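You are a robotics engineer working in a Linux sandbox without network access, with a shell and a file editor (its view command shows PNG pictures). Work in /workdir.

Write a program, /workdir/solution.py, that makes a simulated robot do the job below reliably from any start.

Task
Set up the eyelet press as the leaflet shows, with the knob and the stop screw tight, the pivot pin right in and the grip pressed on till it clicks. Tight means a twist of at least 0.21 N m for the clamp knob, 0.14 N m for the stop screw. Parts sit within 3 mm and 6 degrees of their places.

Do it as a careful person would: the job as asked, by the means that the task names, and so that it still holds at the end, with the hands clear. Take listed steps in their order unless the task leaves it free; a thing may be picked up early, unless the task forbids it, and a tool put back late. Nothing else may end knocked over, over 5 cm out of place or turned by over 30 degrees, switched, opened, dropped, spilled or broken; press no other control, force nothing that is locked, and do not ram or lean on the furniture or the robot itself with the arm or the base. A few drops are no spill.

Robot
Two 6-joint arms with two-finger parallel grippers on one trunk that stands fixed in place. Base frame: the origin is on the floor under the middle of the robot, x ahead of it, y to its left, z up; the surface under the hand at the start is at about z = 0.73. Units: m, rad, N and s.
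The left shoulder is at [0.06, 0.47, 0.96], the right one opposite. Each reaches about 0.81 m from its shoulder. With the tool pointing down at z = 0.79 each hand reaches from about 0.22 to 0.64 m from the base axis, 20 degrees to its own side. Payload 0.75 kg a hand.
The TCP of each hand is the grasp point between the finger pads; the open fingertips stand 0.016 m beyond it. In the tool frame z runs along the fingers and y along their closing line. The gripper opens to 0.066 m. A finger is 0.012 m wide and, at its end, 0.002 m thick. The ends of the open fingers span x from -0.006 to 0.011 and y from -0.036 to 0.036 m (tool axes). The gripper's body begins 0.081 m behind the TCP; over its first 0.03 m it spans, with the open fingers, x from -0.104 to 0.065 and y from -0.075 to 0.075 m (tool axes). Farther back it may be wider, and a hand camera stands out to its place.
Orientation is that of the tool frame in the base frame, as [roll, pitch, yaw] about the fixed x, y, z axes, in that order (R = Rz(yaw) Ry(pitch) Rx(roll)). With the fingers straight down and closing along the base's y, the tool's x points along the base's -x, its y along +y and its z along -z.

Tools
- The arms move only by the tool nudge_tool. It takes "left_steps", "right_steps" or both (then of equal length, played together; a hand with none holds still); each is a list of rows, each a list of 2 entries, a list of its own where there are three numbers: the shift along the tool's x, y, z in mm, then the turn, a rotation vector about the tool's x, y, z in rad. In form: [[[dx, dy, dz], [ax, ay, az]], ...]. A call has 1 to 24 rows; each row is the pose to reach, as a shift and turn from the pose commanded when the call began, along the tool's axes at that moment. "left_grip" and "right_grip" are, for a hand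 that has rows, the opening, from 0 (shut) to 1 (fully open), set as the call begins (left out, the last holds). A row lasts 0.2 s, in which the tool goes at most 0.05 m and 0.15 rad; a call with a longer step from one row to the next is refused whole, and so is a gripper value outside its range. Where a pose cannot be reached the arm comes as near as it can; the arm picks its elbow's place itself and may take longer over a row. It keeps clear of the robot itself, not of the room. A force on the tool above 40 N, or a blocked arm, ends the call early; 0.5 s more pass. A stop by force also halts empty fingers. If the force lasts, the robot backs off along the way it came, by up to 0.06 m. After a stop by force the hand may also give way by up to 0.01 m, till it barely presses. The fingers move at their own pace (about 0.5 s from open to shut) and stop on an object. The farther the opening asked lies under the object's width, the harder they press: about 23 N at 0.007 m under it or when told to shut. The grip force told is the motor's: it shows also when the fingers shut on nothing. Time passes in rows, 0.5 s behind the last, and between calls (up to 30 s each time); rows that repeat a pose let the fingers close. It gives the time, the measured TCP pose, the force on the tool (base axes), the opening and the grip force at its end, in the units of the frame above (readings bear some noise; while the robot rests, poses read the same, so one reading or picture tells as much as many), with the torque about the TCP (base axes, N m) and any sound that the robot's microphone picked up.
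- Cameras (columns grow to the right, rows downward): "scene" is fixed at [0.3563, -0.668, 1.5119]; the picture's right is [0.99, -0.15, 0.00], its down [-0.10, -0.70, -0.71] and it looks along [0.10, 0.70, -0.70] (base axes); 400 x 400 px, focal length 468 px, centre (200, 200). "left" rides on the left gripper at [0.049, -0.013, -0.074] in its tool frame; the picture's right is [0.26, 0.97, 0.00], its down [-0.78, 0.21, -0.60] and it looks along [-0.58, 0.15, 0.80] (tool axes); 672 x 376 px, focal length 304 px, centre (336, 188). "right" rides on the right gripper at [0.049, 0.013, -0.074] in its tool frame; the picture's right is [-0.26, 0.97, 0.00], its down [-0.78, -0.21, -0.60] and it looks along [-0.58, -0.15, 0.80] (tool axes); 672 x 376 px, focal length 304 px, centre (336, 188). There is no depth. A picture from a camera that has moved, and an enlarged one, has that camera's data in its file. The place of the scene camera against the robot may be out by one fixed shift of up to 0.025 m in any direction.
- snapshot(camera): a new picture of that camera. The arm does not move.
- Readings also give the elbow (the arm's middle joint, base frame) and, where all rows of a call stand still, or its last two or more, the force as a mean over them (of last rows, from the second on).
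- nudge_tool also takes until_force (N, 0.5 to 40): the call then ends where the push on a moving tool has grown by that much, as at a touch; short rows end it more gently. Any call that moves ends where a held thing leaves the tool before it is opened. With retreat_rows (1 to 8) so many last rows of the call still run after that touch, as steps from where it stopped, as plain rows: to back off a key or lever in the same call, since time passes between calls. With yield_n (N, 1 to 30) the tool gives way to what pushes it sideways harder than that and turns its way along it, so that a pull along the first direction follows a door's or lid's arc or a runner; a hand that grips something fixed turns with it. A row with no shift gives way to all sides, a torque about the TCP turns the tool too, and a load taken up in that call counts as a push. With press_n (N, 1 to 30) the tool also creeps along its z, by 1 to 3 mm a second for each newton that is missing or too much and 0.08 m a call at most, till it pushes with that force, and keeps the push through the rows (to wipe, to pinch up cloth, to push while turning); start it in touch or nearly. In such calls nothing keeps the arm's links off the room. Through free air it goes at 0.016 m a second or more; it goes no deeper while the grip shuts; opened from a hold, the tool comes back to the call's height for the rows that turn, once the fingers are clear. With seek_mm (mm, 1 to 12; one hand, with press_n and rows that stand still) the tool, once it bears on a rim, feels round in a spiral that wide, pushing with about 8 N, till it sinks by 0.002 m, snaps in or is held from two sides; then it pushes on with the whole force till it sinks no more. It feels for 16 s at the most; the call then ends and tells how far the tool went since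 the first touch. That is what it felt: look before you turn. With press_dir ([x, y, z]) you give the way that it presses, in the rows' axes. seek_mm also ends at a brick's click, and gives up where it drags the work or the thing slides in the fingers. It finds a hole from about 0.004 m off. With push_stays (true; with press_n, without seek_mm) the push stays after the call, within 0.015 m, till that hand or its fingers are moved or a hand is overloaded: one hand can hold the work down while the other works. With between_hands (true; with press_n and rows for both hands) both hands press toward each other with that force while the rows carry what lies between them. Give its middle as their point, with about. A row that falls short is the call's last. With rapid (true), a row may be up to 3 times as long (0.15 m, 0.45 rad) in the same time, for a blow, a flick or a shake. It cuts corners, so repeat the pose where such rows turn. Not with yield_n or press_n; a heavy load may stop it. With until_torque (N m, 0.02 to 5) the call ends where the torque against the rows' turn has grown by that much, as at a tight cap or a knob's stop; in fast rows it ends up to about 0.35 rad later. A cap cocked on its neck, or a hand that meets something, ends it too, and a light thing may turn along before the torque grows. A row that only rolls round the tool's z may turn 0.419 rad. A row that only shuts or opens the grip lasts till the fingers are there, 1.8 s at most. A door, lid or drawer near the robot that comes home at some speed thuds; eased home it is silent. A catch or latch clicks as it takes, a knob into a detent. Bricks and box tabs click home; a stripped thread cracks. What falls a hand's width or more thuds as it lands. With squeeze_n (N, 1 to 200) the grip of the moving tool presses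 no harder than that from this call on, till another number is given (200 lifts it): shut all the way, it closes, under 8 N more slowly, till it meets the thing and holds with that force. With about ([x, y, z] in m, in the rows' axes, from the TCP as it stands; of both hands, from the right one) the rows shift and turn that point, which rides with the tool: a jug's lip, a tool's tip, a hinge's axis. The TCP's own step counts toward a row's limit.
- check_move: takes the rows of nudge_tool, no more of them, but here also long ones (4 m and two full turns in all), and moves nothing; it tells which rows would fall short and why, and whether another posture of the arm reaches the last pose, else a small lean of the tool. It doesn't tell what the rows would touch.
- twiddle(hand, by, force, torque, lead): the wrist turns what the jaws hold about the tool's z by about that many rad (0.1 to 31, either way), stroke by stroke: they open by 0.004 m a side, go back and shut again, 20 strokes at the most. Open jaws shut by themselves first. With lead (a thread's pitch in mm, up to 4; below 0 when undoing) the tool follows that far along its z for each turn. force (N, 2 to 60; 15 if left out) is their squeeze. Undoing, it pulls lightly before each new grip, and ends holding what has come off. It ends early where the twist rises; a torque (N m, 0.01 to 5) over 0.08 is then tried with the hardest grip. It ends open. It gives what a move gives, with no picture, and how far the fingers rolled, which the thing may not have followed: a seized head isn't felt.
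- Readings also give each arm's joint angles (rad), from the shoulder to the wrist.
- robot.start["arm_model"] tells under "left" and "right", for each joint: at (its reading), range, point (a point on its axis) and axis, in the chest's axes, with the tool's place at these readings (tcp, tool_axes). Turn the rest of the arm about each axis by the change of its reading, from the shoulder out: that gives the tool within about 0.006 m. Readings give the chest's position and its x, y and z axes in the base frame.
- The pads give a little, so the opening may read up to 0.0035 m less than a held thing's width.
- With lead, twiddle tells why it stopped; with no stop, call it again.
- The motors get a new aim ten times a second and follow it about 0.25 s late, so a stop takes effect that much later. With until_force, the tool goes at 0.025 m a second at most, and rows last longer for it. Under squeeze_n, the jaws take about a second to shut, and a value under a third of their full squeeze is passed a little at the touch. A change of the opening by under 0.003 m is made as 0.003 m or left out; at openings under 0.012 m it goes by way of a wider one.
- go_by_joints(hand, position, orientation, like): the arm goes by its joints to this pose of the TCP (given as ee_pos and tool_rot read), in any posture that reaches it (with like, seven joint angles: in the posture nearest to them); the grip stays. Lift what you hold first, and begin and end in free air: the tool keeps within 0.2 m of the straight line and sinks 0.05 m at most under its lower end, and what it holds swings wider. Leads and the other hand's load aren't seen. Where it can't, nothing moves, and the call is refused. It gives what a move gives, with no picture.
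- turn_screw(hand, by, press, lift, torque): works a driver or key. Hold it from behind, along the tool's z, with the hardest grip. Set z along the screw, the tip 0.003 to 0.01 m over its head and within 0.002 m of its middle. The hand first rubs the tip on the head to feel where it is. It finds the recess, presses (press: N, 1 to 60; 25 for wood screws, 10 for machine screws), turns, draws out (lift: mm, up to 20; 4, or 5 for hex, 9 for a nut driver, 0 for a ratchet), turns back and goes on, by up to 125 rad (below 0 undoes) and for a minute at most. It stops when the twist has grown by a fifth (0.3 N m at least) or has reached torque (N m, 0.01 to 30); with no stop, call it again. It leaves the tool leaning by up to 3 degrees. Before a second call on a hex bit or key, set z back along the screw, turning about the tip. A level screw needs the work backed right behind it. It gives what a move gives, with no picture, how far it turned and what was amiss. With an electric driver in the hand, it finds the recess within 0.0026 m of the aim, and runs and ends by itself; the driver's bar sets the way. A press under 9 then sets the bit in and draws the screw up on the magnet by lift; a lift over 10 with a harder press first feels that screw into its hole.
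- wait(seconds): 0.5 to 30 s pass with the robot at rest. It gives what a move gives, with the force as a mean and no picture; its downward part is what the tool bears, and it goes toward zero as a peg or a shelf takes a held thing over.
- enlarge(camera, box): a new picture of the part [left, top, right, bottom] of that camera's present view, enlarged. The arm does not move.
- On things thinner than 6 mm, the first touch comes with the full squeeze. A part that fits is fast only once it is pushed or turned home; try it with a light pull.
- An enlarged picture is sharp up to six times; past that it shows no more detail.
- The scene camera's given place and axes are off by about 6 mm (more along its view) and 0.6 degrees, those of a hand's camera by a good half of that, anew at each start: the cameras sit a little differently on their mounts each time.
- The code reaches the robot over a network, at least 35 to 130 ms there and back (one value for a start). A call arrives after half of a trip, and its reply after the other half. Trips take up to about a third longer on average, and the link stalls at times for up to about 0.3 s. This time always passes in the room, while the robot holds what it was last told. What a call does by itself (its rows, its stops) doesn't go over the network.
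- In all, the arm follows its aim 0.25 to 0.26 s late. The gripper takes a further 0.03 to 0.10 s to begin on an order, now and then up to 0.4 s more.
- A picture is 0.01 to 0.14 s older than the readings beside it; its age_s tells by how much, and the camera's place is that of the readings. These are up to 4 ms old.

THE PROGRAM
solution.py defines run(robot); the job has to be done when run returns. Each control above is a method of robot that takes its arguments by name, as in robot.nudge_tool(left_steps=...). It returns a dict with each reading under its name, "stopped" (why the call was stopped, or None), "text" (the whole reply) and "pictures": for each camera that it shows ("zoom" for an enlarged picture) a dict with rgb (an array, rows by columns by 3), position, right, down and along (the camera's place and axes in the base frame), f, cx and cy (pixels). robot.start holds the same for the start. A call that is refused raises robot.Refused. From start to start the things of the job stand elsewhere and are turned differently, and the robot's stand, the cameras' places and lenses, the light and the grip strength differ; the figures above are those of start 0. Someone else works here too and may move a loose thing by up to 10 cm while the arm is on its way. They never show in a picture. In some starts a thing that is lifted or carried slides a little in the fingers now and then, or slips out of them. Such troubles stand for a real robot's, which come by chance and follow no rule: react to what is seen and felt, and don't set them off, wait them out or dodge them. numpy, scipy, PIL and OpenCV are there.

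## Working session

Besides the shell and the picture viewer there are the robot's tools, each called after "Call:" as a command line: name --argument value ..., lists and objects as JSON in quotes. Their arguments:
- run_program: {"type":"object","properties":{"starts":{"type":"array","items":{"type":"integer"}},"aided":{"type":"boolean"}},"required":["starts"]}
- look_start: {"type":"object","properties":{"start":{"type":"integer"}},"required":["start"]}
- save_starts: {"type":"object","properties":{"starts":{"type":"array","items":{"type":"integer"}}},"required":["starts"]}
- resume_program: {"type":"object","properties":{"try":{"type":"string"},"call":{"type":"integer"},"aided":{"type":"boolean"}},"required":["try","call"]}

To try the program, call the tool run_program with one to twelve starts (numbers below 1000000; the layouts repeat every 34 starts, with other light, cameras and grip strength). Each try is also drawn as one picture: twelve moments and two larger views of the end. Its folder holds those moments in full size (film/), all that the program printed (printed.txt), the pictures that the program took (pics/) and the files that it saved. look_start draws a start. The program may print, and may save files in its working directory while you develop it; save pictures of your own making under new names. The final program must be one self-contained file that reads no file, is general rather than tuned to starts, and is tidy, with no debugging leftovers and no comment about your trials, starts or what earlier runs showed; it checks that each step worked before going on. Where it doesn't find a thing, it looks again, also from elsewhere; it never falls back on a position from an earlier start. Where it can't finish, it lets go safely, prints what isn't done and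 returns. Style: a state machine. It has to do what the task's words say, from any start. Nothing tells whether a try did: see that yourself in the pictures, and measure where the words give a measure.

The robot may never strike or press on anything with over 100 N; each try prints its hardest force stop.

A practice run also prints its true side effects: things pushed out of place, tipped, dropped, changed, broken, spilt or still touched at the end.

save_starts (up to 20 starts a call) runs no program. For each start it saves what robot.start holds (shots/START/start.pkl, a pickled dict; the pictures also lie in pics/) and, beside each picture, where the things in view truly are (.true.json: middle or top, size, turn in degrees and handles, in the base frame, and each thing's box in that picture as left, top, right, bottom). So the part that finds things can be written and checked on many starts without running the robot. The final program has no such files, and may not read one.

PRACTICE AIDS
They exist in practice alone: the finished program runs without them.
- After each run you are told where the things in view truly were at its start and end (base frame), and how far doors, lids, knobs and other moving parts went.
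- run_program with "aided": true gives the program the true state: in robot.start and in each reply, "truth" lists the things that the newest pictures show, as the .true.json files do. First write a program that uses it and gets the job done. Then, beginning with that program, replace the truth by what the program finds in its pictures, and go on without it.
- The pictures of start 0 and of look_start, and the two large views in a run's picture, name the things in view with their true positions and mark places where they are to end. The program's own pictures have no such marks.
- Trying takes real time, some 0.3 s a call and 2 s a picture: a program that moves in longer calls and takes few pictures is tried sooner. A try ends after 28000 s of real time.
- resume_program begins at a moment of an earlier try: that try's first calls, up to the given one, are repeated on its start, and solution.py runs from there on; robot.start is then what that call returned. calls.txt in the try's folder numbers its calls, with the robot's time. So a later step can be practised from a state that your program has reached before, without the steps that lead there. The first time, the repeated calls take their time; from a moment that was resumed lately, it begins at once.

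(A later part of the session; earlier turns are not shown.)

```bash
cd /workdir; cat src/e_plan.py; sed -n 165,272p src/j_hold.py
```

```text
# ---------------------------------------------------------------- planning

BENCH_Z = 0.73
STAND_X, STAND_Z = 0.18, 0.835
STAND = (boxes_shape((-200, STAND_X / MM, -600, 600, 0, STAND_Z / MM)), UPRIGHT)
EASY_LOW = np.array([-2.9, -1.6, 0.45, -2.93, 0.2, -2.9])
EASY_HIGH = np.array([2.9, 1.19, 2.95, 2.93, 2.08, 2.9])
LEVERS = np.array([0.5, 0.55, 0.45, 0.28, 0.3, 0.28])
CAMERA = {"left": pose(rot(np.array([-31.15, -23.99, 72.43]) * DEG), (0.0478, -0.0132, -0.0745)),
          "right": pose(rot(np.array([-25.67, -33.39, 100.78]) * DEG), (0.0483, 0.0124, -0.0753))}


@lru_cache(maxsize=64)
def hand_balls(hand, width_mm):
    """Rows (x, y, z, radius) in the tool's axes that cover the gripper."""
    balls = []
    for z in (16.5, 13, 9, 4, -2, -9, -17, -27, -38, -50, -62, -75):
        back, front = np.interp(z, (-75, -51, 16.5), (-24, -27, -3.3)), np.interp(z, (-75, -50, -38, 16.5), (22, 27, 18, 7))
        inner, outer = 0.09 * (16.5 - z), np.interp(z, (-60, -41, -26, 16.5), (27.5, 25.5, 20, 1.6))
        for x in np.linspace(back, front, 3 if z > -5 else 5):
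            balls += [(x, side * (width_mm / 2 + y), z, np.clip((2 - z) / 11, 0, 3.5)) for y in (inner, outer) for side in (1, -1)]
    balls += [(x * (19 if abs(y) < 50 else 9), y, -94, 15) for x in (-1, 1) for y in range(-63, 64, 18)]
    balls += [(-10, 0, z, 33) for z in (-122, -145, -170)] + [(0, 0, -198, 36), (-48, 0, -127, 17)]
    balls += [(x, y, z, 13) for x, z in ((-98, -108), (-103, -119), (-86, -115), (-73, -126)) for y in (-12, 0, 12)]
    balls += [(53, 14 * SIDE[hand], -83, 14), (36, 12 * SIDE[hand], -90, 9), (-31, 0, -96, 12)]
    return np.array(balls) * MM


def body_balls(hand, q, width, held=None):
    """Centres and radii of the balls that cover an arm, and what it holds, at the joint angles q."""
    points, _, T = joint_frames(hand, q)
    balls = hand_balls(hand, round(width / MM))
    if held is not None:
        balls = np.vstack([balls, np.c_[held, np.zeros(len(held))]])
    limbs = np.vstack([np.linspace(points[2], points[4], 9)[1:], np.linspace(points[1], points[2], 6)[2:]])
    return np.vstack([apply(T, balls[:, :3]), limbs]), np.r_[balls[:, 3], np.full(len(limbs), 0.04)]


def off_stand(P):
    """Distance of an arm's balls from the stand, whose plate juts over the bench, and, but for the upper arm's, from the arms' feet."""
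    feet = np.maximum(np.hypot(P[:, 0] - 0.06, np.abs(P[:, 1]) - 0.47) - 0.075, P[:, 2] - 0.97)
    feet[-4:] = 1
    beneath = np.minimum(P[:, 0] - STAND_X + 0.035, STAND_Z - 0.065 - P[:, 2])
    return np.minimum(np.max([P[:, 0] - STAND_X, P[:, 2] - STAND_Z, beneath], axis=0), feet)


def strain(q, slack=0.0):
    """A cost that grows as a posture nears the ends of the arm's range."""
    if not comfortable(q, slack):
        return math.inf
    excess = np.maximum([q[1] - 1, 0.95 - q[2], q[2] - 2.6, 0.6 - q[4], q[4] - 1.8, abs(q[3]) - 2.2, abs(q[5]) - 2.5], 0)
    return 8 * excess @ excess + 220 * max(0.65 + 3 * slack - q[2], 0) ** 2 + 0.3 * q[3] ** 2 + 0.05 * q[5] ** 2


def comfortable(q, slack=0.0):
    """Whether a posture keeps off the joint limits, the stretched elbow and the straight wrist."""
    return q is not None and (q > EASY_LOW + slack).all() and (q < EASY_HIGH - slack).all()


class Space:
    """The free space of one arm: obstacles are (shape, pose) pairs, which it may brush so deep, and rival is the other arm's balls."""

    def __init__(self, hand, obstacles, width, held=None, rival=None, brush=0.0):
        self.hand, self.width, self.held, self.rival, self.brush, self.unbrushed = hand, width, held, rival, brush, None
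        self.obstacles = [(shape, inv(T), apply(T, shape.middle)) for shape, T in obstacles]

    def room(self, q, width=None):
        """The smallest gap between the arm and anything else."""
        P, r = body_balls(self.hand, q, self.width if width is None else width, self.held)
        least = min((P[:, 2] - r).min() - BENCH_Z, (off_stand(P) - r).min(), 0.06)
        for shape, back, middle in self.obstacles:
            near = np.linalg.norm(P - middle, axis=1) - r < shape.radius + max(least, 0)
            if near.any():
                least = min(least, (shape.distance(apply(back, P[near])) - r[near]).min())
        if self.rival is not None:
            least = min(least, (cdist(P, self.rival[0]) - r[:, None] - self.rival[1]).min() - 0.008)
        return least

    def crowding(self, q, width, least=0.001):
        """A cost that grows as the arm nears other things; infinite where it would touch one."""
        P, r = body_balls(self.hand, q, width)
        gaps = [P[:, 2] - r - BENCH_Z, off_stand(P) - r - 0.005]
        if min(g.min() for g in gaps) < least:
            return math.inf
        for shape, back, middle in self.obstacles:
            near = np.linalg.norm(P - middle, axis=1) - r < shape.radius + 0.012
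            if near.any():
                gaps.append(np.ones(len(P)))
                gaps[-1][near] = shape.distance(apply(back, P[near])) - r[near] + self.brush * (shape is not self.unbrushed)
        if self.rival is not None:
            gaps.append((cdist(P, self.rival[0]) - self.rival[1]).min(1) - r - 0.008)
        gaps = np.array(gaps)
        gaps = np.r_[gaps[:, r < 0.005].min(1), gaps[:, r >= 0.005].min(1) / 2]
        return np.exp(-gaps / 0.0025).sum() * 4 if gaps.min() > least else math.inf

    def passable(self, a, b, margin):
        n = int(np.abs((b - a) * [0.6, 0.6, 0.5, 0.2, 0.25, 0.12]).sum() / 0.015) + 2
        order = sorted(range(1, n), key=lambda i: -(i & -i))
        return all(self.room(a + (b - a) * i / n) > margin for i in order)

    def raised(self, q, height):
        """A posture above q, drawn toward the shoulder as far as the arm's length demands."""
        T = forward(self.hand, q)
        inward = unit((SHOULDER[self.hand] - T[:3, 3]) * [1, 1, 0])
        for draw in (0, 0.04, 0.08, 0.15):
            above = inverse(self.hand, shifted(T, EZ * height + inward * draw))
            if comfortable(above) and np.abs(above - q).max() < 1.5:
                return above
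        return q - [0, 2 * height, 0, 0, 0, 0]

    def escape(self, q, margin):
        """Postures that lead from q by short steps to where there is more room."""
        path = [q]
        while len(path) < 8 and (room := self.room(path[-1])) < 1.3 * margin:
            T, options = forward(self.hand, path[-1]), []
            for d in itertools.product((-1, 0, 1), (-1, 0, 1), (1, 0)):
                step, beyond = (inverse(self.hand, shifted(T, unit(d) * length)) for length in (0.01, 0.03))
                if comfortable(step) and comfortable(beyond) and np.abs(step - path[-1]).max() < 0.3:
                    gain = self.room(step) - room
                    options.append((min(gain, 10 * gain) + (self.room(beyond) - room) / 2, step))
            gain, step = max(options, key=lambda option: option[0], default=(0, q))
            if gain < 0.001:
                break
            path.append(step)
        return path

    def skim(self, a, b, margin):
        """A posture, if there is one, up to which a part can be carried low, where a fall does little harm."""
        A, B = forward(self.hand, a), forward(self.hand, b)
        for share in (0.9, 0.75, 0.6, 0.45, 0.3) * bool(self.held is not None and B[2, 3] > A[2, 3] + 0.04):
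            q = inverse(self.hand, shifted(A, gap(A, B)[0] * (share, share, 0)))
            if comfortable(q) and self.room(q) > margin and self.passable(a, q, 0.8 * margin):
                if self.passable(q, self.raised(q, 0.16), margin):
                    return [q]
        return []

    def route(self, a, b, margin):
        """Postures that lead from a to b through free space, the closer together the less room there is; or None."""
        out, back = self.escape(a, margin), self.escape(b, margin)
        out += self.skim(out[-1], back[-1], margin)
        between = self.connect(out[-1], back[-1], margin)
        if between is None:
            return None
        path = [a]
        for q in out[1:] + between + back[-2::-1]:
            while (left := norm((q - path[-1]) * LEVERS)) > 1e-6:
                path.append(path[-1] + (q - path[-1]) * min(1, np.clip(1.2 * self.room(path[-1]), 0.007, 0.034) / left))
        return path[1:-1] + [b]

    def connect(self, a, b, margin):
        """Corners of a way from a to b that keeps the margin, as far as its ends allow; or None."""
        least = min(self.room(a), self.room(b))
        margin = min(margin, 0.8 * least - 0.0005, least - 0.0005)
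        if self.passable(a, b, margin):
            return [b]
        for height in (0.04, 0.09, 0.16, 0.24):
            path = [a, self.raised(a, height), self.raised(b, height), b]
            if all(self.passable(p, q, margin) for p, q in zip(path, path[1:])):
                return path[1:]
        return self.explore(a, b, margin) or self.explore(a, b, min(margin, margin / 2))

    def explore(self, a, b, margin):
        """Grows a random tree from each end until the two meet."""
        rng = np.random.default_rng(1)
        low = np.maximum(np.minimum(a, b) - [0.6, 0.9, 0.6, 0.8, 0.5, 0.8], EASY_LOW)
        high = np.minimum(np.maximum(a, b) + [0.3, 0.1, 0.6, 0.8, 0.5, 0.8], EASY_HIGH)
        trees = [[[a]], [[b]]]
        for k in range(1500):
            own, other = trees[k % 2], trees[1 - k % 2]
            aim = rng.uniform(low, high)
            branch = min(own, key=lambda p: norm(p[-1] - aim))
            tip = branch[-1] + (aim - branch[-1]) * min(1, rng.uniform(0.1, 0.6) / norm(aim - branch[-1]))
            if self.room(tip) > margin and self.passable(branch[-1], tip, margin):
                own.append(branch + [tip])
                mate = min(other, key=lambda p: norm(p[-1] - tip))
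                if self.passable(tip, mate[-1], margin):
                    path = own[-1] + mate[::-1]
                    return (path[::-1] if k % 2 else path)[1:]
        return None
            extra += (coming + self.passage(space, shifts, self.hold.width)) / 2
            if self.place.seated and self.place.exits:
                extra += 4 * self.blinded(space, "press") + 10 * self.blinded(space, "knob")
            if self.place.turn:
                extra += self.screwed(self.place.turn).passage(space, stops[:1], self.opening) / 2
        self.cost += extra
        if self.place.seated:
            self.cost += max(self.cost - 5, 0)


def cheapest_chain(name, places, spaces, held=None):
    """The cost and the stances, taking and leaving by turns, that bring a part from the first place, or a hand, to a goal.

    Stances are checked against the surroundings only when they come into question.
    """
    grips = [held] * bool(held) + [(hand, hold) for hand in spaces for hold in holds(name)]
    table = {}
    for i, place in enumerate(places):
        poses = np.array([spun(A, roll) for A in alike(name, place.P) for roll in place.rolls])
        for k, (hand, hold) in enumerate(grips):
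            served = hand in place.hands and (place.settles is place or hold.width < 0.014)
            tools = poses[:len(poses) * served] @ inv(hold.G)
            slant = max(place.slant, 0.8 if held and k == 0 else 0)
            fit = np.flatnonzero((tools[:, 2, 2] < (0.2 if place.seated else -0.3)) & (np.abs(tools[:, 2, 1]) < slant))
            table[i, k] = sorted((Stance(hand, hold, tools[n], place, place.rolls[n % len(place.rolls)]) for n in fit),
                                 key=lambda stance: stance.cost)
    onward = np.array([math.inf if place.goal else 0 for place in places])
    source = [places.index(place.settles) for place in places]
    costs = np.array([[table[i, k][0].cost if table[i, k] else math.inf for k in range(len(grips))] for i in range(len(places))])
    fees = np.array([hold.cost + 7 for _, hold in grips])
    while True:
        in_hand = [np.r_[0, np.full(len(grips) - 1, math.inf)] if held else costs[0] + fees]
        lying = [(in_hand[0] + costs).min(1)]
        for _ in range(3):
            in_hand.append(((lying[-1] + onward)[:, None] + costs[source]).min(0) + fees)
            lying.append((in_hand[-1] + costs).min(1))
        total, moves, place = min((lying[n][i], n, i) for n in range(4) for i in np.flatnonzero(onward))
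        if total == math.inf:
            return total, []
        cells = []
        for n in range(moves, -1, -1):
            k = (in_hand[n] + costs[place]).argmin()
            cells.append((place, k))
            place = (lying[n - 1] + onward + costs[source, k]).argmin() if n else 0
            cells += [(source[place], k)] * bool(n or not held)
        cell = next((cell for cell in cells[-1:] + cells if not table[cell][0].checked), None)
        if cell is None:
            return total, [table[cell][0] for cell in cells[::-1]]
        table[cell][0].check(spaces[grips[cell[1]][0]])
        table[cell].sort(key=lambda stance: stance.cost)
        costs[cell] = table[cell][0].cost


def best_sweep(name, P, spaces):
    """The stances, in clockwise order, of the longest easy stroke that turns a part which stands at P."""
    best = (math.inf, [])
    for hand, hold in [(hand, hold) for hand in spaces for hold in holds(name) if hold.firm]:
        ring = [Stance(hand, hold, A @ inv(hold.G), Place(P, [], seated=True)) for A in alike(name, P, NOTCH)[::-1]]
        costs = [s.cost + spaces[hand].crowding(s.q, hold.width + 0.012) if s.cost < best[0] else math.inf for s in ring]
        for first in range(len(ring)):
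            worst = costs[first]
            for n in range(1, 19):
                last, worst = (first + n) % len(ring), max(worst, costs[(first + n) % len(ring)])
                if worst == math.inf or np.abs(ring[last].q - ring[last - 1].q).max() > 0.5:
                    break
                cost = worst + 4 * (1 + hold.G[2, 2]) + 70 / n
                if cost < best[0]:
                    best = (cost, (ring * 2)[first:first + n + 1])
    return best[1]


def best_poke(name, P, spaces):
    """The easiest stance in which shut fingertips bear on the rear end of a part that sits at P."""
    rear, options = P @ REARS[name], []
    place = Place(rear, [rear[:3, 2] * 0.015], seated=True)
    for hand, lean in itertools.product(spaces, range(-60, 61, 15)):
        R = tool_axes(0, lean * DEG)
        tip = np.array([2.6 + 4.9 * np.sign(lean), 0, 16.2]) * MM
        hold = Hold(inv(pose(R, -R @ tip)), 0)
        for stance in [Stance(hand, hold, A @ inv(hold.G), place) for A in alike("pin", rear)]:
            if stance.cost < math.inf:
                cost = stance.cost + stance.passage(spaces[hand], [np.zeros(3)] + place.exits, 0) + 2 * (lean / 60) ** 2
                options += [(-cost, stance)] * bool(cost < math.inf)
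    return next(iter(best_of(options, 1)), None)


def best_grasp(name, P, exits, spaces):
    """The cost and the stance of the easiest way to grip a part that is at P, or none."""
    cost, chain = cheapest_chain(name, [Place(P, exits, slant=0.78, goal=goal) for goal in (False, True)], spaces)
    return cost, next(iter(chain), None)


def best_rake(name, P, shift, spaces):
    """The easiest stance from which shut fingertips can push a part that lies at P along the bench by a shift."""
    shape, options = SHAPES[name], []
    line = np.r_[middle(name, P)[:2], lowest(name, P) + 0.0055] - np.outer(np.arange(0, 0.12, 0.002), unit(shift))
    behind = line[np.flatnonzero(shape.distance(apply(inv(P), line)) < RAKE_RUN_UP)[-1]]
    place, hold = Place(P, [shift + unit(shift) * RAKE_RUN_UP]), Hold(None, 0)
    for hand, space in spaces.items():
        whole = copy.copy(space)
        whole.obstacles = space.obstacles + [(shape, inv(P), middle(name, P))]
        for yaw, tilt, roll in itertools.product(range(0, 360, 15), range(10, 71, 10), range(0, 360, 30)):
            R = tool_axes(yaw * DEG, tilt * DEG) @ rot(EZ * roll * DEG)
            stance = Stance(hand, hold, pose(R, behind - R @ FINGERTIP), place)
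            if stance.cost < min([20] + [-score for score, _ in options]):
                stance.cost += stance.passage(whole, np.outer((0, 0.015, 0.035), -R[:, 2]), 0) + 100 * norm(behind - line[0])
                stance.cost += stance.passage(space, np.outer((0.3, 0.6, 1), place.exits[0]), 0)
                options += [(-stance.cost, stance)] * bool(stance.cost < math.inf)
```

```bash
cd /workdir && sed -n 1,242p src/k_work.py
```

```text
# ------------------------------------------------------------------ handling

LIFT = EZ * 0.035
# The lever stays in its place only once the pin is in, so the two hands fit them together.
MATES = {"lever": "pin", "pin": "lever"}
# The least twist that counts as tight, the threads' pitch, and how far above its seat a thread catches.
TWISTS, PITCH, THREAD = {"knob": 0.21, "screw": 0.14}, 0.001, 0.0061
# The tilts in which a part may be put down on the bench.
LAID = {"shoe": (0,), "die": (0, 62), "knob": (90, 180), "screw": (90, 180), "spring": (0, 90), "ram": (86,), "lever": (90,),
        "pin": (85, 180), "grip": (90,)}


class Handler(Cell):
    """Takes parts up and puts them down."""

    def __init__(self, robot):
        super().__init__(robot)
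        self.placed, self.trodden, self.last_seen, self.booked = set(), np.zeros((0, 2)), {}, {}
        self.brush, self.pickups = collections.Counter(), {}

    def holder(self, name):
        return next((hand for hand, (held, _) in self.held.items() if held == name), None)

    def frame(self, name):
        """The press's pose as it is implied by what a part goes into."""
        host, press = SEATS[name].host, self.calibration.press
        if host not in self.placed:
            return press
        return matched(host, self.things[host], press @ SEATS[host].T) @ inv(SEATS[host].T)

    def ground(self):
        """The edges of the stretch of bench on which things have been seen to stand."""
        corners = [apply(T, np.vstack(SHAPES[n].pieces)[::3])[:, :2] for n, T in self.things.items() if n in RESTS]
        corners += [self.trodden, apply(self.calibration.press, [(-0.2, -0.12, 0), (-0.2, 0.25, 0), (0.05, 0, 0)])[:, :2]]
        hull = ConvexHull(np.vstack(corners))
        self.trodden = hull.points[hull.vertices]
        return hull.equations

    def stations(self, name, count, goal, drop):
        """Places where a part may be put down: at so many clear spots for each hand, and as many for both."""
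        edges, shape = self.ground(), SHAPES[name]
        taken = self.obstacles([name])
        if name != "shoe" and "shoe" not in self.placed:
            taken.append((SHAPES["shoe"], shifted(SEATS["shoe"].before(self.calibration.press, 0.08), -EZ * 0.014)))

        def room(P):
            inside = -(P[:, :2] @ edges[:, :2].T + edges[:, 2]).max(1)
            return np.min([s.distance(apply(inv(T), P)) for s, T in taken] + [3 * inside + 0.06], axis=0)

        cells = np.array([(x, y, BENCH_Z + 0.005) for x in np.arange(0.28, 0.62, 0.01) for y in np.arange(-0.4, 0.45, 0.01)])
        tight = np.maximum(0.07 + shape.radius - room(cells), 0) ** 2 * 40 + np.maximum(0.33 - cells[:, 0], 0)
        tight += 2 * np.maximum(-0.15 - apply(inv(self.calibration.press), cells)[:, 0], 0)
        reach = [np.abs(np.linalg.norm((cells - SHOULDER[hand])[:, :2], axis=1) - 0.42) for hand in HANDS]
        turns = [rot(EZ * yaw * DEG) @ rot(EY * tilt * DEG) for tilt in LAID[name] + (100,) * (name == "die" and count > 1)
                 for yaw in range(0, 360, 30 if tilt % 180 or name == "shoe" else 360)]
        places = []
        for far in (reach + [np.maximum(*reach)]) * count:
            spot = cells[(tight + far).argmin()]
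            tight += 10 * (np.linalg.norm(cells - spot, axis=1) < 0.055)
            for R in turns:
                if room(apply(laid(name, R, spot), shape.P[::len(shape.P) // 60])).min() > 0.008:
                    places.append(Place(shifted(laid(name, R, spot), EZ * drop), [LIFT], goal=goal))
                    for roll in (-1, 1) * (name == "lever" and not goal):
                        places.append(Place(laid(name, R @ rot(EZ * roll * 90 * DEG), spot), [LIFT]))
                        tipped = shifted(laid(name, R @ rot(EZ * roll * 52 * DEG), spot), EZ * 0.005)
                        places.append(Place(tipped, [LIFT], slant=0.8, settles=places[-1]))
        return places

    def spaces(self, name, *without):
        """The free space of each hand that is at liberty to handle a part."""
        rival = self.steadying and self.body(self.steadying)
        return {hand: Space(hand, self.obstacles((name,) + without), OPEN, None, rival, self.brush[name])
                for hand in HANDS if self.held.get(hand, [name])[0] == name}

    def way_back(self, name):
        """The shift that takes a part out of its seat, or None if it is not in there."""
        seat, frame = SEATS[name], self.frame(name)
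        way, d = frame[:3, :3] @ seat.way, gap(matched(name, self.things[name], frame @ seat.T), frame @ seat.T)[0]
        return way * (d @ way - seat.entry) if -0.004 < d @ way < seat.rim and norm(np.cross(d, way)) < 0.004 else None

    def resting_place(self, name):
        """Where a part lies. It leaves its seat the way it came, and near the press it is lifted no higher than need be."""
        T = self.things[name]
        if self.way_back(name) is not None:
            return Place(T, [self.way_back(name)], slant=0.75, turn=-12 * DEG * (name in TWISTS and T[2, 2] > 0.995))
        cramped = SHAPES["press"].distance(apply(inv(self.calibration.press), [middle(name, T)]))[0] < 0.03
        lift = EZ * 0.05 if name == "ram" else EZ * (0.022 if name == "knob" else 0.013) if cramped else LIFT
        return Place(T, [lift], slant=0.75, rolls=np.array([0, -8, 8, -15, 15] if name == "lever" else [0]) * DEG)

    def plan(self, name, aside=False, without=(), drop=0.0):
        """Stances that bring a part to its seat, or only out of the way; more places on the bench are tried as need be."""
        frame, seat = self.frame(name), SEATS[name]
        hand = self.holder(name)
        held = hand and (hand, Hold(squared(name, self.held[hand][1]), self.arms[hand].width + 0.001, planned=False))
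        spaces = self.spaces(name, *without)
        out, chain = frame[:3, :3] @ seat.way * (seat.release - seat.entry), []
        for count in (0, 1, 4):
            places = [] if held else [self.resting_place(name)]
            places += self.stations(name, count, aside, drop)
            if not aside:
                places.append(Place(seat.offered(frame, seat.release), [out] + [out + EZ * 0.02] * (name == "shoe"), seat.hands,
                                    slant=2, seated=True, rival=self.booked.get(MATES.get(name)), turn=8 * DEG * (name == "screw")))
            if any(place.goal for place in places):
                cost, chain = cheapest_chain(name, places, spaces, held)
                if cost < (18, 36)[count > 0] - 8 * bool(held):
                    break
        if chain and name in MATES and not aside:
            last = chain[-1]
            self.booked[name] = body_balls(last.hand, last.q, last.opening)
        return chain

    def plan_past_others(self, name):
        """A part and its stances: this one, or first a loose one that lies on it, in its way in or in the hands' way."""
        seat, frame = SEATS[name], self.frame(name)
        loose = [other for other in SEATS if other in self.things and other != name and other not in self.placed]
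        swept = [(seat.before(frame, d), 0.004) for d in np.linspace(0, seat.entry, 4)]
        if name in self.things:
            swept += [(shifted(self.things[name], EZ * rise), 0.0015) for rise in (0.005, 0.015)]

        def clearance(other):
            P = apply(self.things[other], SHAPES[other].P[::9])
            return min(SHAPES[name].distance(apply(inv(T), P)).min() - margin for T, margin in swept)

        loose.sort(key=clearance)
        for other in itertools.takewhile(lambda other: clearance(other) < 0, loose):
            if chain := self.plan(other, aside=True):
                return other, chain
        own = self.plan(name)
        if not own or max(stance.cost for stance in own) > 12:
            near = [other for other in loose if clearance(other) < 0.09]
            for other in near:
                easier = self.plan(name, without=[other] if own else near)
                if easier and (not own or max(stance.cost for stance in easier) < 8) and (chain := self.plan(other, aside=True)):
                    return other, chain
        return name, own

    def make_room(self, name):
        """Lets the fingers brush what is near a part; a part that lies close to the assumed backdrop shows that it is farther off."""
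        self.brush[name] = min(self.brush[name] + 0.0015, 0.006)
        zone = self.things["backdrop"]
        if name in self.things and SHAPES["backdrop"].distance(apply(inv(zone), [middle(name, self.things[name])]))[0] < 0.05:
            self.things["backdrop"] = zone @ pose(None, (0.025, 0, -0.012))

    def aimed(self, name, stance):
        """The tool's pose for a stance, by the latest sight of the part, which has to agree with the plan."""
        T = matched(name, spun(self.things[name], stance.roll), stance.T @ stance.hold.G) @ inv(stance.hold.G)
        if norm(gap(T, stance.T)[0]) > 0.006 or norm(gap(T, stance.T)[1]) > 10 * DEG:
            raise Trouble("the " + name + " lies otherwise than was thought")
        return T

    def forget(self, name):
        self.last_seen[name] = self.things.pop(name)
        self.certainty.pop(name, None)

    def refresh(self, hand, name):
        """Looks closely at a resting part. If it is gone it is forgotten, and so is a board that has gone with it."""
        if self.sharpen(hand, name):
            return
        for board in [board for board in BOARDS if board in self.things]:
            under = [(SHAPES[board], self.things[board])]
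            load = [part for part in SEATS if part in self.things and floor_under(middle(part, self.things[part]), under) > BENCH_Z]
            if name in load and not self.sharpen(hand, board):
                for thing in set(load + [board]) - {name}:
                    self.forget(thing)
        self.forget(name)
        raise Trouble("the " + name + " is not where it was")

    def view_afresh(self, hand, name):
        if name == "lever" or not self.in_sight(hand, name):
            self.visit(hand, middle(name, self.things[name]), 0.17 + SHAPES[name].radius, without=[name])
        self.refresh(hand, name)

    def approach(self, hand, T, out, opening):
        """Clears the other hand away and brings this one, so far open, to where a straight line leads in to the pose T."""
        self.park(OTHER[hand])
        self.withdraw(hand)
        self.arms[hand].opening = opening
        self.travel(hand, inverse(hand, shifted(T, out)))
        self.way_out[hand] = (T, out, opening)

    def rake(self, name):
        """Pushes a part along the bench with shut fingertips if only so it can be gripped; tells whether it did."""
        P, spaces, others, options = self.things[name], self.spaces(name), self.obstacles([name]), []
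        if lowest(name, P) > BENCH_Z + 0.005 or best_grasp(name, P, [LIFT], spaces)[1]:
            return False
        for length, angle in itertools.product((0.04, 0.08), range(0, 360, 30)):
            shift = rot(EZ * angle * DEG) @ EX * length
            swept = np.vstack([apply(P, SHAPES[name].P[::20]) + shift * share for share in (0.25, 0.5, 0.75, 1)])
            end = apply(inv(self.calibration.press), middle(name, P) + shift)
            if on_workplace(end) and end[0] > -0.22 and min(s.distance(apply(inv(T), swept)).min() for s, T in others) > 0.002:
                cost = best_grasp(name, shifted(P, shift), [LIFT], spaces)[0]
                if cost < math.inf and (stance := best_rake(name, P, shift, spaces)):
                    options.append((-cost / 2 - stance.cost - 40 * length, stance))
        for stance in best_of(options, 1):
            hand, arm, stroke, out = stance.hand, self.arms[stance.hand], stance.place.exits[0], -stance.T[:3, 2] * 0.035
            end = shifted(stance.T, stroke - unit(stroke) * RAKE_RUN_UP)
            note("rake", hand, stance.cost, stroke / MM, stance.T[:3, 2], stance.T[:3, 1])
            self.approach(hand, stance.T, out, 0)
            arm.settle(stance.T, FINGERTIP, (0.002, 0.002, 0.001))
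            arm.line(shifted(stance.T, stroke), end, free=False, pace=0.002)
            self.way_out[hand] = (end, out, 0)
            self.things[name] = shifted(P, stroke - unit(stroke) * RAKE_RUN_UP / 2)
            self.certainty.pop(name, None)
            self.withdraw(hand)
            self.view_afresh(hand, name)
        return bool(options)

    def seize(self, name, stance):
        """Comes to a part in two stages, looking at each, and grips it; gives the tool's pose."""
        hand, arm, T = stance.hand, self.arms[stance.hand], stance.T
        self.park(OTHER[hand])
        self.withdraw(hand)
        arm.opening = OPEN
        if name == "lever":
            self.view_afresh(hand, name)
            self.aimed(name, stance)
        self.travel(hand, inverse(hand, shifted(T, stance.back * 0.06)))
        self.way_out[hand] = (T, stance.back * 0.06, stance.opening)
        for distance in (0.024, 0):
            if self.in_sight(hand, name):
                self.refresh(hand, name)
            T = self.aimed(name, stance)
            arm.opening = stance.opening
            arm.line(shifted(T, stance.back * (distance + 0.002)))
        arm.settle(T, PINCH, (0.0015, 0.0015, 0.001))
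        note("at part", (inv(T) @ arm.tool())[:3, 3] / MM)
        before = inv(arm.tool()) @ spun(self.things[name], stance.roll)
        arm.grip(0)
        note("gripped", name, arm.width / MM, arm.reply[hand + "_finger_force"])
        if abs(arm.width - stance.hold.width) > 0.005:
            raise Trouble("the fingers missed the " + name)
        if name == "lever" and abs(arm.width - stance.hold.width) > 0.0022:
            self.things[name] = spun(self.things[name], 90 * DEG)
            raise Trouble("the lever's width shows that it lies on another side")
        self.held[hand] = (name, shifted(before, EY * (middle(name, stance.hold.G) - middle(name, before))[1]))
        self.pickups[name] = Stance(hand, stance.hold, T, Place(self.things.pop(name), stance.place.exits))
        self.pickups[name].opening, self.pickups[name].back = stance.opening, stance.back
        del self.way_out[hand]
        return T
```

```bash
cd /workdir && wc -l src/*.py && cat ed.sh rg.sh ov.sh mk.sh && ls runs | tail -30
```

```text
   148 src/a_base.py
   120 src/b_shape.py
   233 src/c_models.py
   227 src/d_vision.py
   181 src/e_plan.py
    88 src/f_calib.py
   193 src/g_arm.py
   225 src/h_find.py
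   411 src/i_sight.py
   273 src/j_hold.py
   293 src/k_work.py
   296 src/l_fit.py
   137 src/m_secure.py
   300 src/n_job.py
  3125 total
#!/bin/bash
# usage: bash ed.sh <<'E' ... E   (python with sub/between)
cd /workdir && (echo "from ed import *"; cat) | PYTHONPATH=dev:$PYTHONPATH python -
# rg.sh run start from to : log lines between call numbers
awk -v a=$3 -v b=$4 '{n=substr($1,2)+0; if(n>=a&&n<=b)print}' runs/$1_start$2/log.txt | sed "s/  */ /g; s/\[ /[/g; s/ \]/]/g; s/{'foot_top_z': //" | grep -vE "${X:-record| press | near |STATE| ways }" | grep -E "${G:-.}" | cut -c1-${W:-150}
for d in runs/$1_start${2:-*}; do echo "== $d"; grep -E "TROUBLE|TEXT|Trace|Error|VERDICT|END|DUMP|STOPPED" $d/log.txt | grep -v "torque grew" | cut -c1-${W:-170} | sed 's/  */ /g; s/\[ /[/g' | awk '{k=$0; sub(/^\[[0-9]+\] /,"",k); if(k==p){n++} else {if(n>0)print "   (x" n+1 ")"; n=0; print}; p=k} END{if(n>0)print "   (x" n+1 ")"}'; done
#!/bin/bash
cd /workdir && cat src/*.py dev/hooks.py dev/$1.py > solution.py && python -m py_compile solution.py && python -m pyflakes solution.py 2>/dev/null | grep -v "imported but" | head
063_start210
063_start212
063_start215
063_start217
063_start218
063_start220
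063_start221
063_start222
063_start223
063_start240
063_start250
064_start20
064_start21
064_start22
064_start23
064_start24
064_start25
064_start26
064_start27
064_start28
064_start29
064_start30
064_start31
065_start21
065_start22
065_start23
065_start24
065_start27
065_start30
065_start31
```

```bash
cd /workdir && cat src/j_hold.py
```

```text
# --------------------------------------------------------- choosing a grasp

class Seat:
    """A part's place in the press's frame, what it goes into and which way, and where (mm before the place) it does so."""

    def __init__(self, host, R, place, way, entry, rim, release=0, hands=HANDS, dip=0):
        self.host, self.T, self.way, self.hands = host, pose(R, np.multiply(place, MM)), unit(way), hands
        self.entry, self.rim, self.release, self.dip = entry * MM, rim * MM, release * MM, dip * DEG

    def before(self, frame, distance):
        return frame @ shifted(self.T, -self.way * distance)

    def offered(self, frame, distance):
        """The pose in which the part is carried so far before its place; the lever goes in nose down, clear of the ram."""
        P = self.before(frame, distance)
        return turned(P, -frame[:3, 0] * self.dip, P[:3, 3])


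NOTCH = 7.5
FORWARD = rot(-EZ * 90 * DEG) @ LEVEL
SEATS = {"shoe": Seat("press", None, (0.4, 0, 14.3), EX, 58.5, 53.4), "die": Seat("shoe", None, (0.4, 0, 14.2), -EZ, 13.3, 9.8, 1),
         "knob": Seat("shoe", None, (-59.85, 0, 5.6), -EZ, 22, 18, 15.5), "screw": Seat("press", None, (0, -38, 111), -EZ, 13, 9, 5.2),
         "spring": Seat("press", None, (0, 0, 120), -EZ, 7, 3), "ram": Seat("press", None, (0, 0, 46), -EZ, 106, 100),
         "lever": Seat("press", FORWARD, (0, 44, 164), (0, 1, -0.17), 29, 24, hands=["right"], dip=3),
         "pin": Seat("press", rot(EZ * math.pi) @ LEVEL, (14.5, 44, 164), EX, 33, 29, 8, hands=["left"]),
         "grip": Seat("lever", FORWARD, (0, -95.5, 164), EY, 38, 33.3, 18.5)}
# Where each part may be pinched: how far along it (mm), its width there (mm), and the cost of that choice.
PINCHES = {"shoe": [(-50, 29.8, 0), (-60, 29.8, 2), (-35, 29.8, 0), (-20, 29.8, 1)],
           "die": [(15, 22, 0), (17.5, 22, 0.5), (12, 22, 1.5), (4, 12.3, 4)],
           "knob": [(32.5, 27.2, 0), (35.5, 27.2, 1.5), (29, 27.2, 2), (11, 5.4, 7)],
           "screw": [(28, 21.2, 0), (31, 21.2, 2), (12.5, 10.5, 5)], "spring": [(17, 21.5, 0)],
           "ram": [(105, 26, 0), (70, 13.9, 4)], "lever": [(78, 12.1, 0), (92, 12.1, 3), (82, 15.3, 1), (95, 15.3, 2)],
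           "pin": [(39.5, 17.8, 0), (43, 17.8, 1.5)], "grip": [(31, 21.3, 0), (42, 21.3, 2)]}
REARS = {"shoe": pose(rot(-EY * 90 * DEG), (-0.086, 0, 0.005)), "pin": pose(None, (0, 0, 0.047)), "grip": pose(None, (0, 0, 0.064))}
END_ON = {"shoe": 0, "spring": 0, "die": 1, "lever": 20}
DEPTHS = {"shoe": (13,), "lever": (7, 11.5, 13.5)}
FINGERTIP, RAKE_RUN_UP = np.array([2, 0, 16.5]) * MM, 0.014


class Hold:
    """A way to hold a part: the part's pose G in the tool's frame, and its width between the fingers.

    A hold that is only planned has to leave some leeway, since it will come out a little differently.
    """

    def __init__(self, G, width, cost=0.0, firm=False, planned=True):
        self.G, self.width, self.cost, self.firm = G, width, cost, firm
        self.slack, self.least = (0.0, 0.001) if planned else (-0.05, -0.0003)


@lru_cache(maxsize=None)
def holds(name):
    """The ways to pinch a part.

    They cost more if the hand's camera misses the leading end or sees it end on, or if a finger comes close to a head.
    """
    found = []
    for (along, width, cost), lean in itertools.product(PINCHES[name], [*range(-170, 171, 10)] + [-55, 55] * (name == "die")):
        for depth, yaw in itertools.product(DEPTHS.get(name, (7, 11.5)), (0,) if name in TURNED else (0, math.pi)):
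            R, pinch = tool_axes(yaw, lean * DEG), np.array([0, 0, along], float)
            if name == "lever":
                R = rot(EZ * 90 * DEG * (width > 13)) @ LEVEL @ R
            if name == "shoe":
                pinch = np.array([along, 0, 3.5 * math.cos(lean * DEG) + 5.6 * abs(math.sin(lean * DEG)) + 2.9])
            G = inv(pose(R, (pinch - R @ (2.2, 0, depth)) * MM))
            balls = hand_balls("left", round(width) + 2)
            centres, radii = apply(inv(G), balls[:, :3]), balls[:, 3] - 0.0025 * (balls[:, 3] > 0.0025)
            clear, well_clear = ((SHAPES[name].distance(centres + EZ * d) > radii).all() for d in (0, 0.0025))
            if clear and (name in TURNED or abs(lean) <= 70):
                tip = apply(inv(CAMERA["left"]), G[:3, 3] + G[:3, 0] * 0.02 * (name == "shoe"))
                aspect = math.acos(abs(unit(PINCH - CAMERA["left"][:3, 3]) @ G[:3, 2])) / DEG
                blind = 4 * (abs(tip[1]) > 0.55 * tip[2]) + np.interp(aspect, (12, 25), (END_ON.get(name, 5), 0))
                ideal = 70 if name in ("pin", "grip") else 0
                awkward = 2 * (not well_clear) + 0.2 * (depth - 7) + ((abs(lean) - ideal) / 70) ** 2
                found.append(Hold(G, width * MM, cost + blind + awkward, cost == 0 and depth == 7 and abs(lean) <= 70))
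    return found


def flipped(T):
    """The spring's pose, end for end."""
    return T @ pose(rot(EX * math.pi), (0, 0, 0.026))


def alike(name, T, step=15):
    """All the poses in which a part looks the same as in T."""
    if name not in TURNED:
        return [T] + [spun(T, math.pi)] * (name == "lever")
    R = rot(EZ * heading(T[:3, 2])) @ rot(EY * math.acos(np.clip(T[2, 2], -1, 1)))
    poses = [pose(R @ rot(EZ * spin * DEG), T[:3, 3]) for spin in np.arange(0, 360, step)]
    return poses + [flipped(P) for P in poses if name == "spring"]


def matched(name, T, like):
    """Of the poses in which a part looks the same as in T, the one nearest to another."""
    if name not in TURNED:
        return min(alike(name, T), key=lambda P: norm(gap(P, like)[1]))
    if name == "spring" and T[:3, 2] @ like[:3, 2] < 0:
        T = flipped(T)
    return pose(rot(swing(like[:3, 2], T[:3, 2])) @ like[:3, :3], T[:3, 3])


def squared(name, G):
    """A round part's pose in the tool's frame, spun so that its y lies along the fingers' closing line."""
    x = unit(np.cross(EY, G[:3, 2]))
    return pose(np.c_[x, np.cross(G[:3, 2], x), G[:3, 2]], G[:3, 3]) if name in TURNED else G


class Place:
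    """A pose P of a part, the shifts by which it gets clear, the hands that may serve it and how far their jaws may slant.

    A part that is let go there comes to rest at the place that it settles to. The rival is where the other arm will be.
    The rolls are the angles by which closing jaws may turn the part about its length, and turn is how far it is to be screwed in.
    """

    def __init__(self, P, exits, hands=HANDS, slant=0.1, seated=False, goal=False, settles=None, rival=None, rolls=(0,), turn=0):
        self.P, self.exits, self.hands, self.slant, self.rival, self.rolls = P, exits, hands, slant, rival, rolls
        self.seated, self.goal, self.settles, self.turn = seated, goal or seated, settles or self, turn


class Stance:
    """The tool's pose T where a hand takes a part from a place or leaves it there."""

    def __init__(self, hand, hold, T, place, roll=0.0):
        self.hand, self.hold, self.T, self.place, self.roll = hand, hold, T, place, roll
        self.q = inverse(hand, T)
        self.cost = strain(self.q, hold.slack) + (0 if place.seated else 8 * T[2, 1] ** 2) + 60 * roll ** 2
        self.checked, self.opening, self.back = False, OPEN, EZ

    def screwed(self, angle):
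        """The stance after the part has been turned clockwise."""
        return Stance(self.hand, self.hold, turned(self.T, -EZ * angle, self.place.P[:3, 3]), self.place)

    def passage(self, space, shifts, width):
        """The worst cost met when the tool is shifted so."""
        worst, last, slack = 0.0, self.q, self.hold.slack
        for d in shifts:
            q = inverse(self.hand, shifted(self.T, d))
            if not comfortable(q, slack) or np.abs(q - last).max() > 0.8:
                return math.inf
            worst, last = max(worst, space.crowding(q, width, self.hold.least) + strain(q, slack) - strain(self.q, slack)), q
            if worst == math.inf:
                break
        return worst

    def blinded(self, space, name):
        """Whether a thing hides the part from the hand's camera while it is held before its seat."""
        T = shifted(self.T, self.place.exits[0])
        return any(shape.hides(apply(back @ T, [PINCH]), apply(back @ T, CAMERA[self.hand][:3, 3]), 0).any()
                   for shape, back, _ in space.obstacles if shape is SHAPES[name])

    def check(self, space):
        """Adds the cost of nearby things, and settles how wide the fingers open and how the empty hand comes and goes."""
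        self.checked, space = True, copy.copy(space)
        space.rival, space.unbrushed = space.rival or self.place.rival, self.place.seated and SHAPES["press"]
        extra, self.opening = min((space.crowding(self.q, self.hold.width + play, self.hold.least) + cost, self.hold.width + play)
                                  for play, cost in ((0.02, 0), (0.012, 0.5), (0.007, 2)))
        if extra < math.inf:
            ways = [(-self.T[:3, 2], 0), (unit(EZ - self.T[:3, 1] * self.T[2, 1]), 0.7)]
            coming, self.back = min(((self.passage(space, np.outer((0.012, 0.03, 0.06), way), self.opening) + cost, way)
                                     for way, cost in ways), key=lambda option: option[0])
            stops = [np.zeros(3)] + self.place.exits
            shifts = [d for a, b in zip(stops, stops[1:]) for d in np.linspace(a, b, int(norm(b - a) / 0.025) + 2)]
            extra += (coming + self.passage(space, shifts, self.hold.width)) / 2
            if self.place.seated and self.place.exits:
                extra += 4 * self.blinded(space, "press") + 10 * self.blinded(space, "knob")
            if self.place.turn:
                extra += self.screwed(self.place.turn).passage(space, stops[:1], self.opening) / 2
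        self.cost += extra
        if self.place.seated:
            self.cost += max(self.cost - 5, 0)


def cheapest_chain(name, places, spaces, held=None):
    """The cost and the stances, taking and leaving by turns, that bring a part from the first place, or a hand, to a goal.

    Stances are checked against the surroundings only when they come into question.
    """
    grips = [held] * bool(held) + [(hand, hold) for hand in spaces for hold in holds(name)]
    table = {}
    for i, place in enumerate(places):
        poses = np.array([spun(A, roll) for A in alike(name, place.P) for roll in place.rolls])
        for k, (hand, hold) in enumerate(grips):
            served = hand in place.hands and (place.settles is place or hold.width < 0.014)
            tools = poses[:len(poses) * served] @ inv(hold.G)
            slant = max(place.slant, 0.8 if held and k == 0 else 0)
            fit = np.flatnonzero((tools[:, 2, 2] < (0.2 if place.seated else -0.3)) & (np.abs(tools[:, 2, 1]) < slant))
            table[i, k] = sorted((Stance(hand, hold, tools[n], place, place.rolls[n % len(place.rolls)]) for n in fit),
                                 key=lambda stance: stance.cost)
    onward = np.array([math.inf if place.goal else 0 for place in places])
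    source = [places.index(place.settles) for place in places]
    costs = np.array([[table[i, k][0].cost if table[i, k] else math.inf for k in range(len(grips))] for i in range(len(places))])
    fees = np.array([hold.cost + 7 for _, hold in grips])
    while True:
        in_hand = [np.r_[0, np.full(len(grips) - 1, math.inf)] if held else costs[0] + fees]
        lying = [(in_hand[0] + costs).min(1)]
        for _ in range(3):
            in_hand.append(((lying[-1] + onward)[:, None] + costs[source]).min(0) + fees)
            lying.append((in_hand[-1] + costs).min(1))
        total, moves, place = min((lying[n][i], n, i) for n in range(4) for i in np.flatnonzero(onward))
        if total == math.inf:
            return total, []
        cells = []
        for n in range(moves, -1, -1):
            k = (in_hand[n] + costs[place]).argmin()
            cells.append((place, k))
            place = (lying[n - 1] + onward + costs[source, k]).argmin() if n else 0
            cells += [(source[place], k)] * bool(n or not held)
        cell = next((cell for cell in cells[-1:] + cells if not table[cell][0].checked), None)
        if cell is None:
            return total, [table[cell][0] for cell in cells[::-1]]
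        table[cell][0].check(spaces[grips[cell[1]][0]])
        table[cell].sort(key=lambda stance: stance.cost)
        costs[cell] = table[cell][0].cost


def best_sweep(name, P, spaces):
    """The stances, in clockwise order, of the longest easy stroke that turns a part which stands at P."""
    best = (math.inf, [])
    for hand, hold in [(hand, hold) for hand in spaces for hold in holds(name) if hold.firm]:
        ring = [Stance(hand, hold, A @ inv(hold.G), Place(P, [], seated=True)) for A in alike(name, P, NOTCH)[::-1]]
        costs = [s.cost + spaces[hand].crowding(s.q, hold.width + 0.012) if s.cost < best[0] else math.inf for s in ring]
        for first in range(len(ring)):
            worst = costs[first]
            for n in range(1, 19):
                last, worst = (first + n) % len(ring), max(worst, costs[(first + n) % len(ring)])
                if worst == math.inf or np.abs(ring[last].q - ring[last - 1].q).max() > 0.5:
                    break
                cost = worst + 4 * (1 + hold.G[2, 2]) + 70 / n
                if cost < best[0]:
                    best = (cost, (ring * 2)[first:first + n + 1])
    return best[1]


def best_poke(name, P, spaces):
    """The easiest stance in which shut fingertips bear on the rear end of a part that sits at P."""
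    rear, options = P @ REARS[name], []
    place = Place(rear, [rear[:3, 2] * 0.015], seated=True)
    for hand, lean in itertools.product(spaces, range(-60, 61, 15)):
        R = tool_axes(0, lean * DEG)
        tip = np.array([2.6 + 4.9 * np.sign(lean), 0, 16.2]) * MM
        hold = Hold(inv(pose(R, -R @ tip)), 0)
        for stance in [Stance(hand, hold, A @ inv(hold.G), place) for A in alike("pin", rear)]:
            if stance.cost < math.inf:
                cost = stance.cost + stance.passage(spaces[hand], [np.zeros(3)] + place.exits, 0) + 2 * (lean / 60) ** 2
                options += [(-cost, stance)] * bool(cost < math.inf)
    return next(iter(best_of(options, 1)), None)


def best_grasp(name, P, exits, spaces):
    """The cost and the stance of the easiest way to grip a part that is at P, or none."""
    cost, chain = cheapest_chain(name, [Place(P, exits, slant=0.78, goal=goal) for goal in (False, True)], spaces)
    return cost, next(iter(chain), None)


def best_rake(name, P, shift, spaces):
    """The easiest stance from which shut fingertips can push a part that lies at P along the bench by a shift."""
    shape, options = SHAPES[name], []
    line = np.r_[middle(name, P)[:2], lowest(name, P) + 0.0055] - np.outer(np.arange(0, 0.12, 0.002), unit(shift))
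    behind = line[np.flatnonzero(shape.distance(apply(inv(P), line)) < RAKE_RUN_UP)[-1]]
    place, hold = Place(P, [shift + unit(shift) * RAKE_RUN_UP]), Hold(None, 0)
    for hand, space in spaces.items():
        whole = copy.copy(space)
        whole.obstacles = space.obstacles + [(shape, inv(P), middle(name, P))]
        for yaw, tilt, roll in itertools.product(range(0, 360, 15), range(10, 71, 10), range(0, 360, 30)):
            R = tool_axes(yaw * DEG, tilt * DEG) @ rot(EZ * roll * DEG)
            stance = Stance(hand, hold, pose(R, behind - R @ FINGERTIP), place)
            if stance.cost < min([20] + [-score for score, _ in options]):
                stance.cost += stance.passage(whole, np.outer((0, 0.015, 0.035), -R[:, 2]), 0) + 100 * norm(behind - line[0])
                stance.cost += stance.passage(space, np.outer((0.3, 0.6, 1), place.exits[0]), 0)
                options += [(-stance.cost, stance)] * bool(stance.cost < math.inf)
    return next(iter(best_of(options, 1)), None)
```

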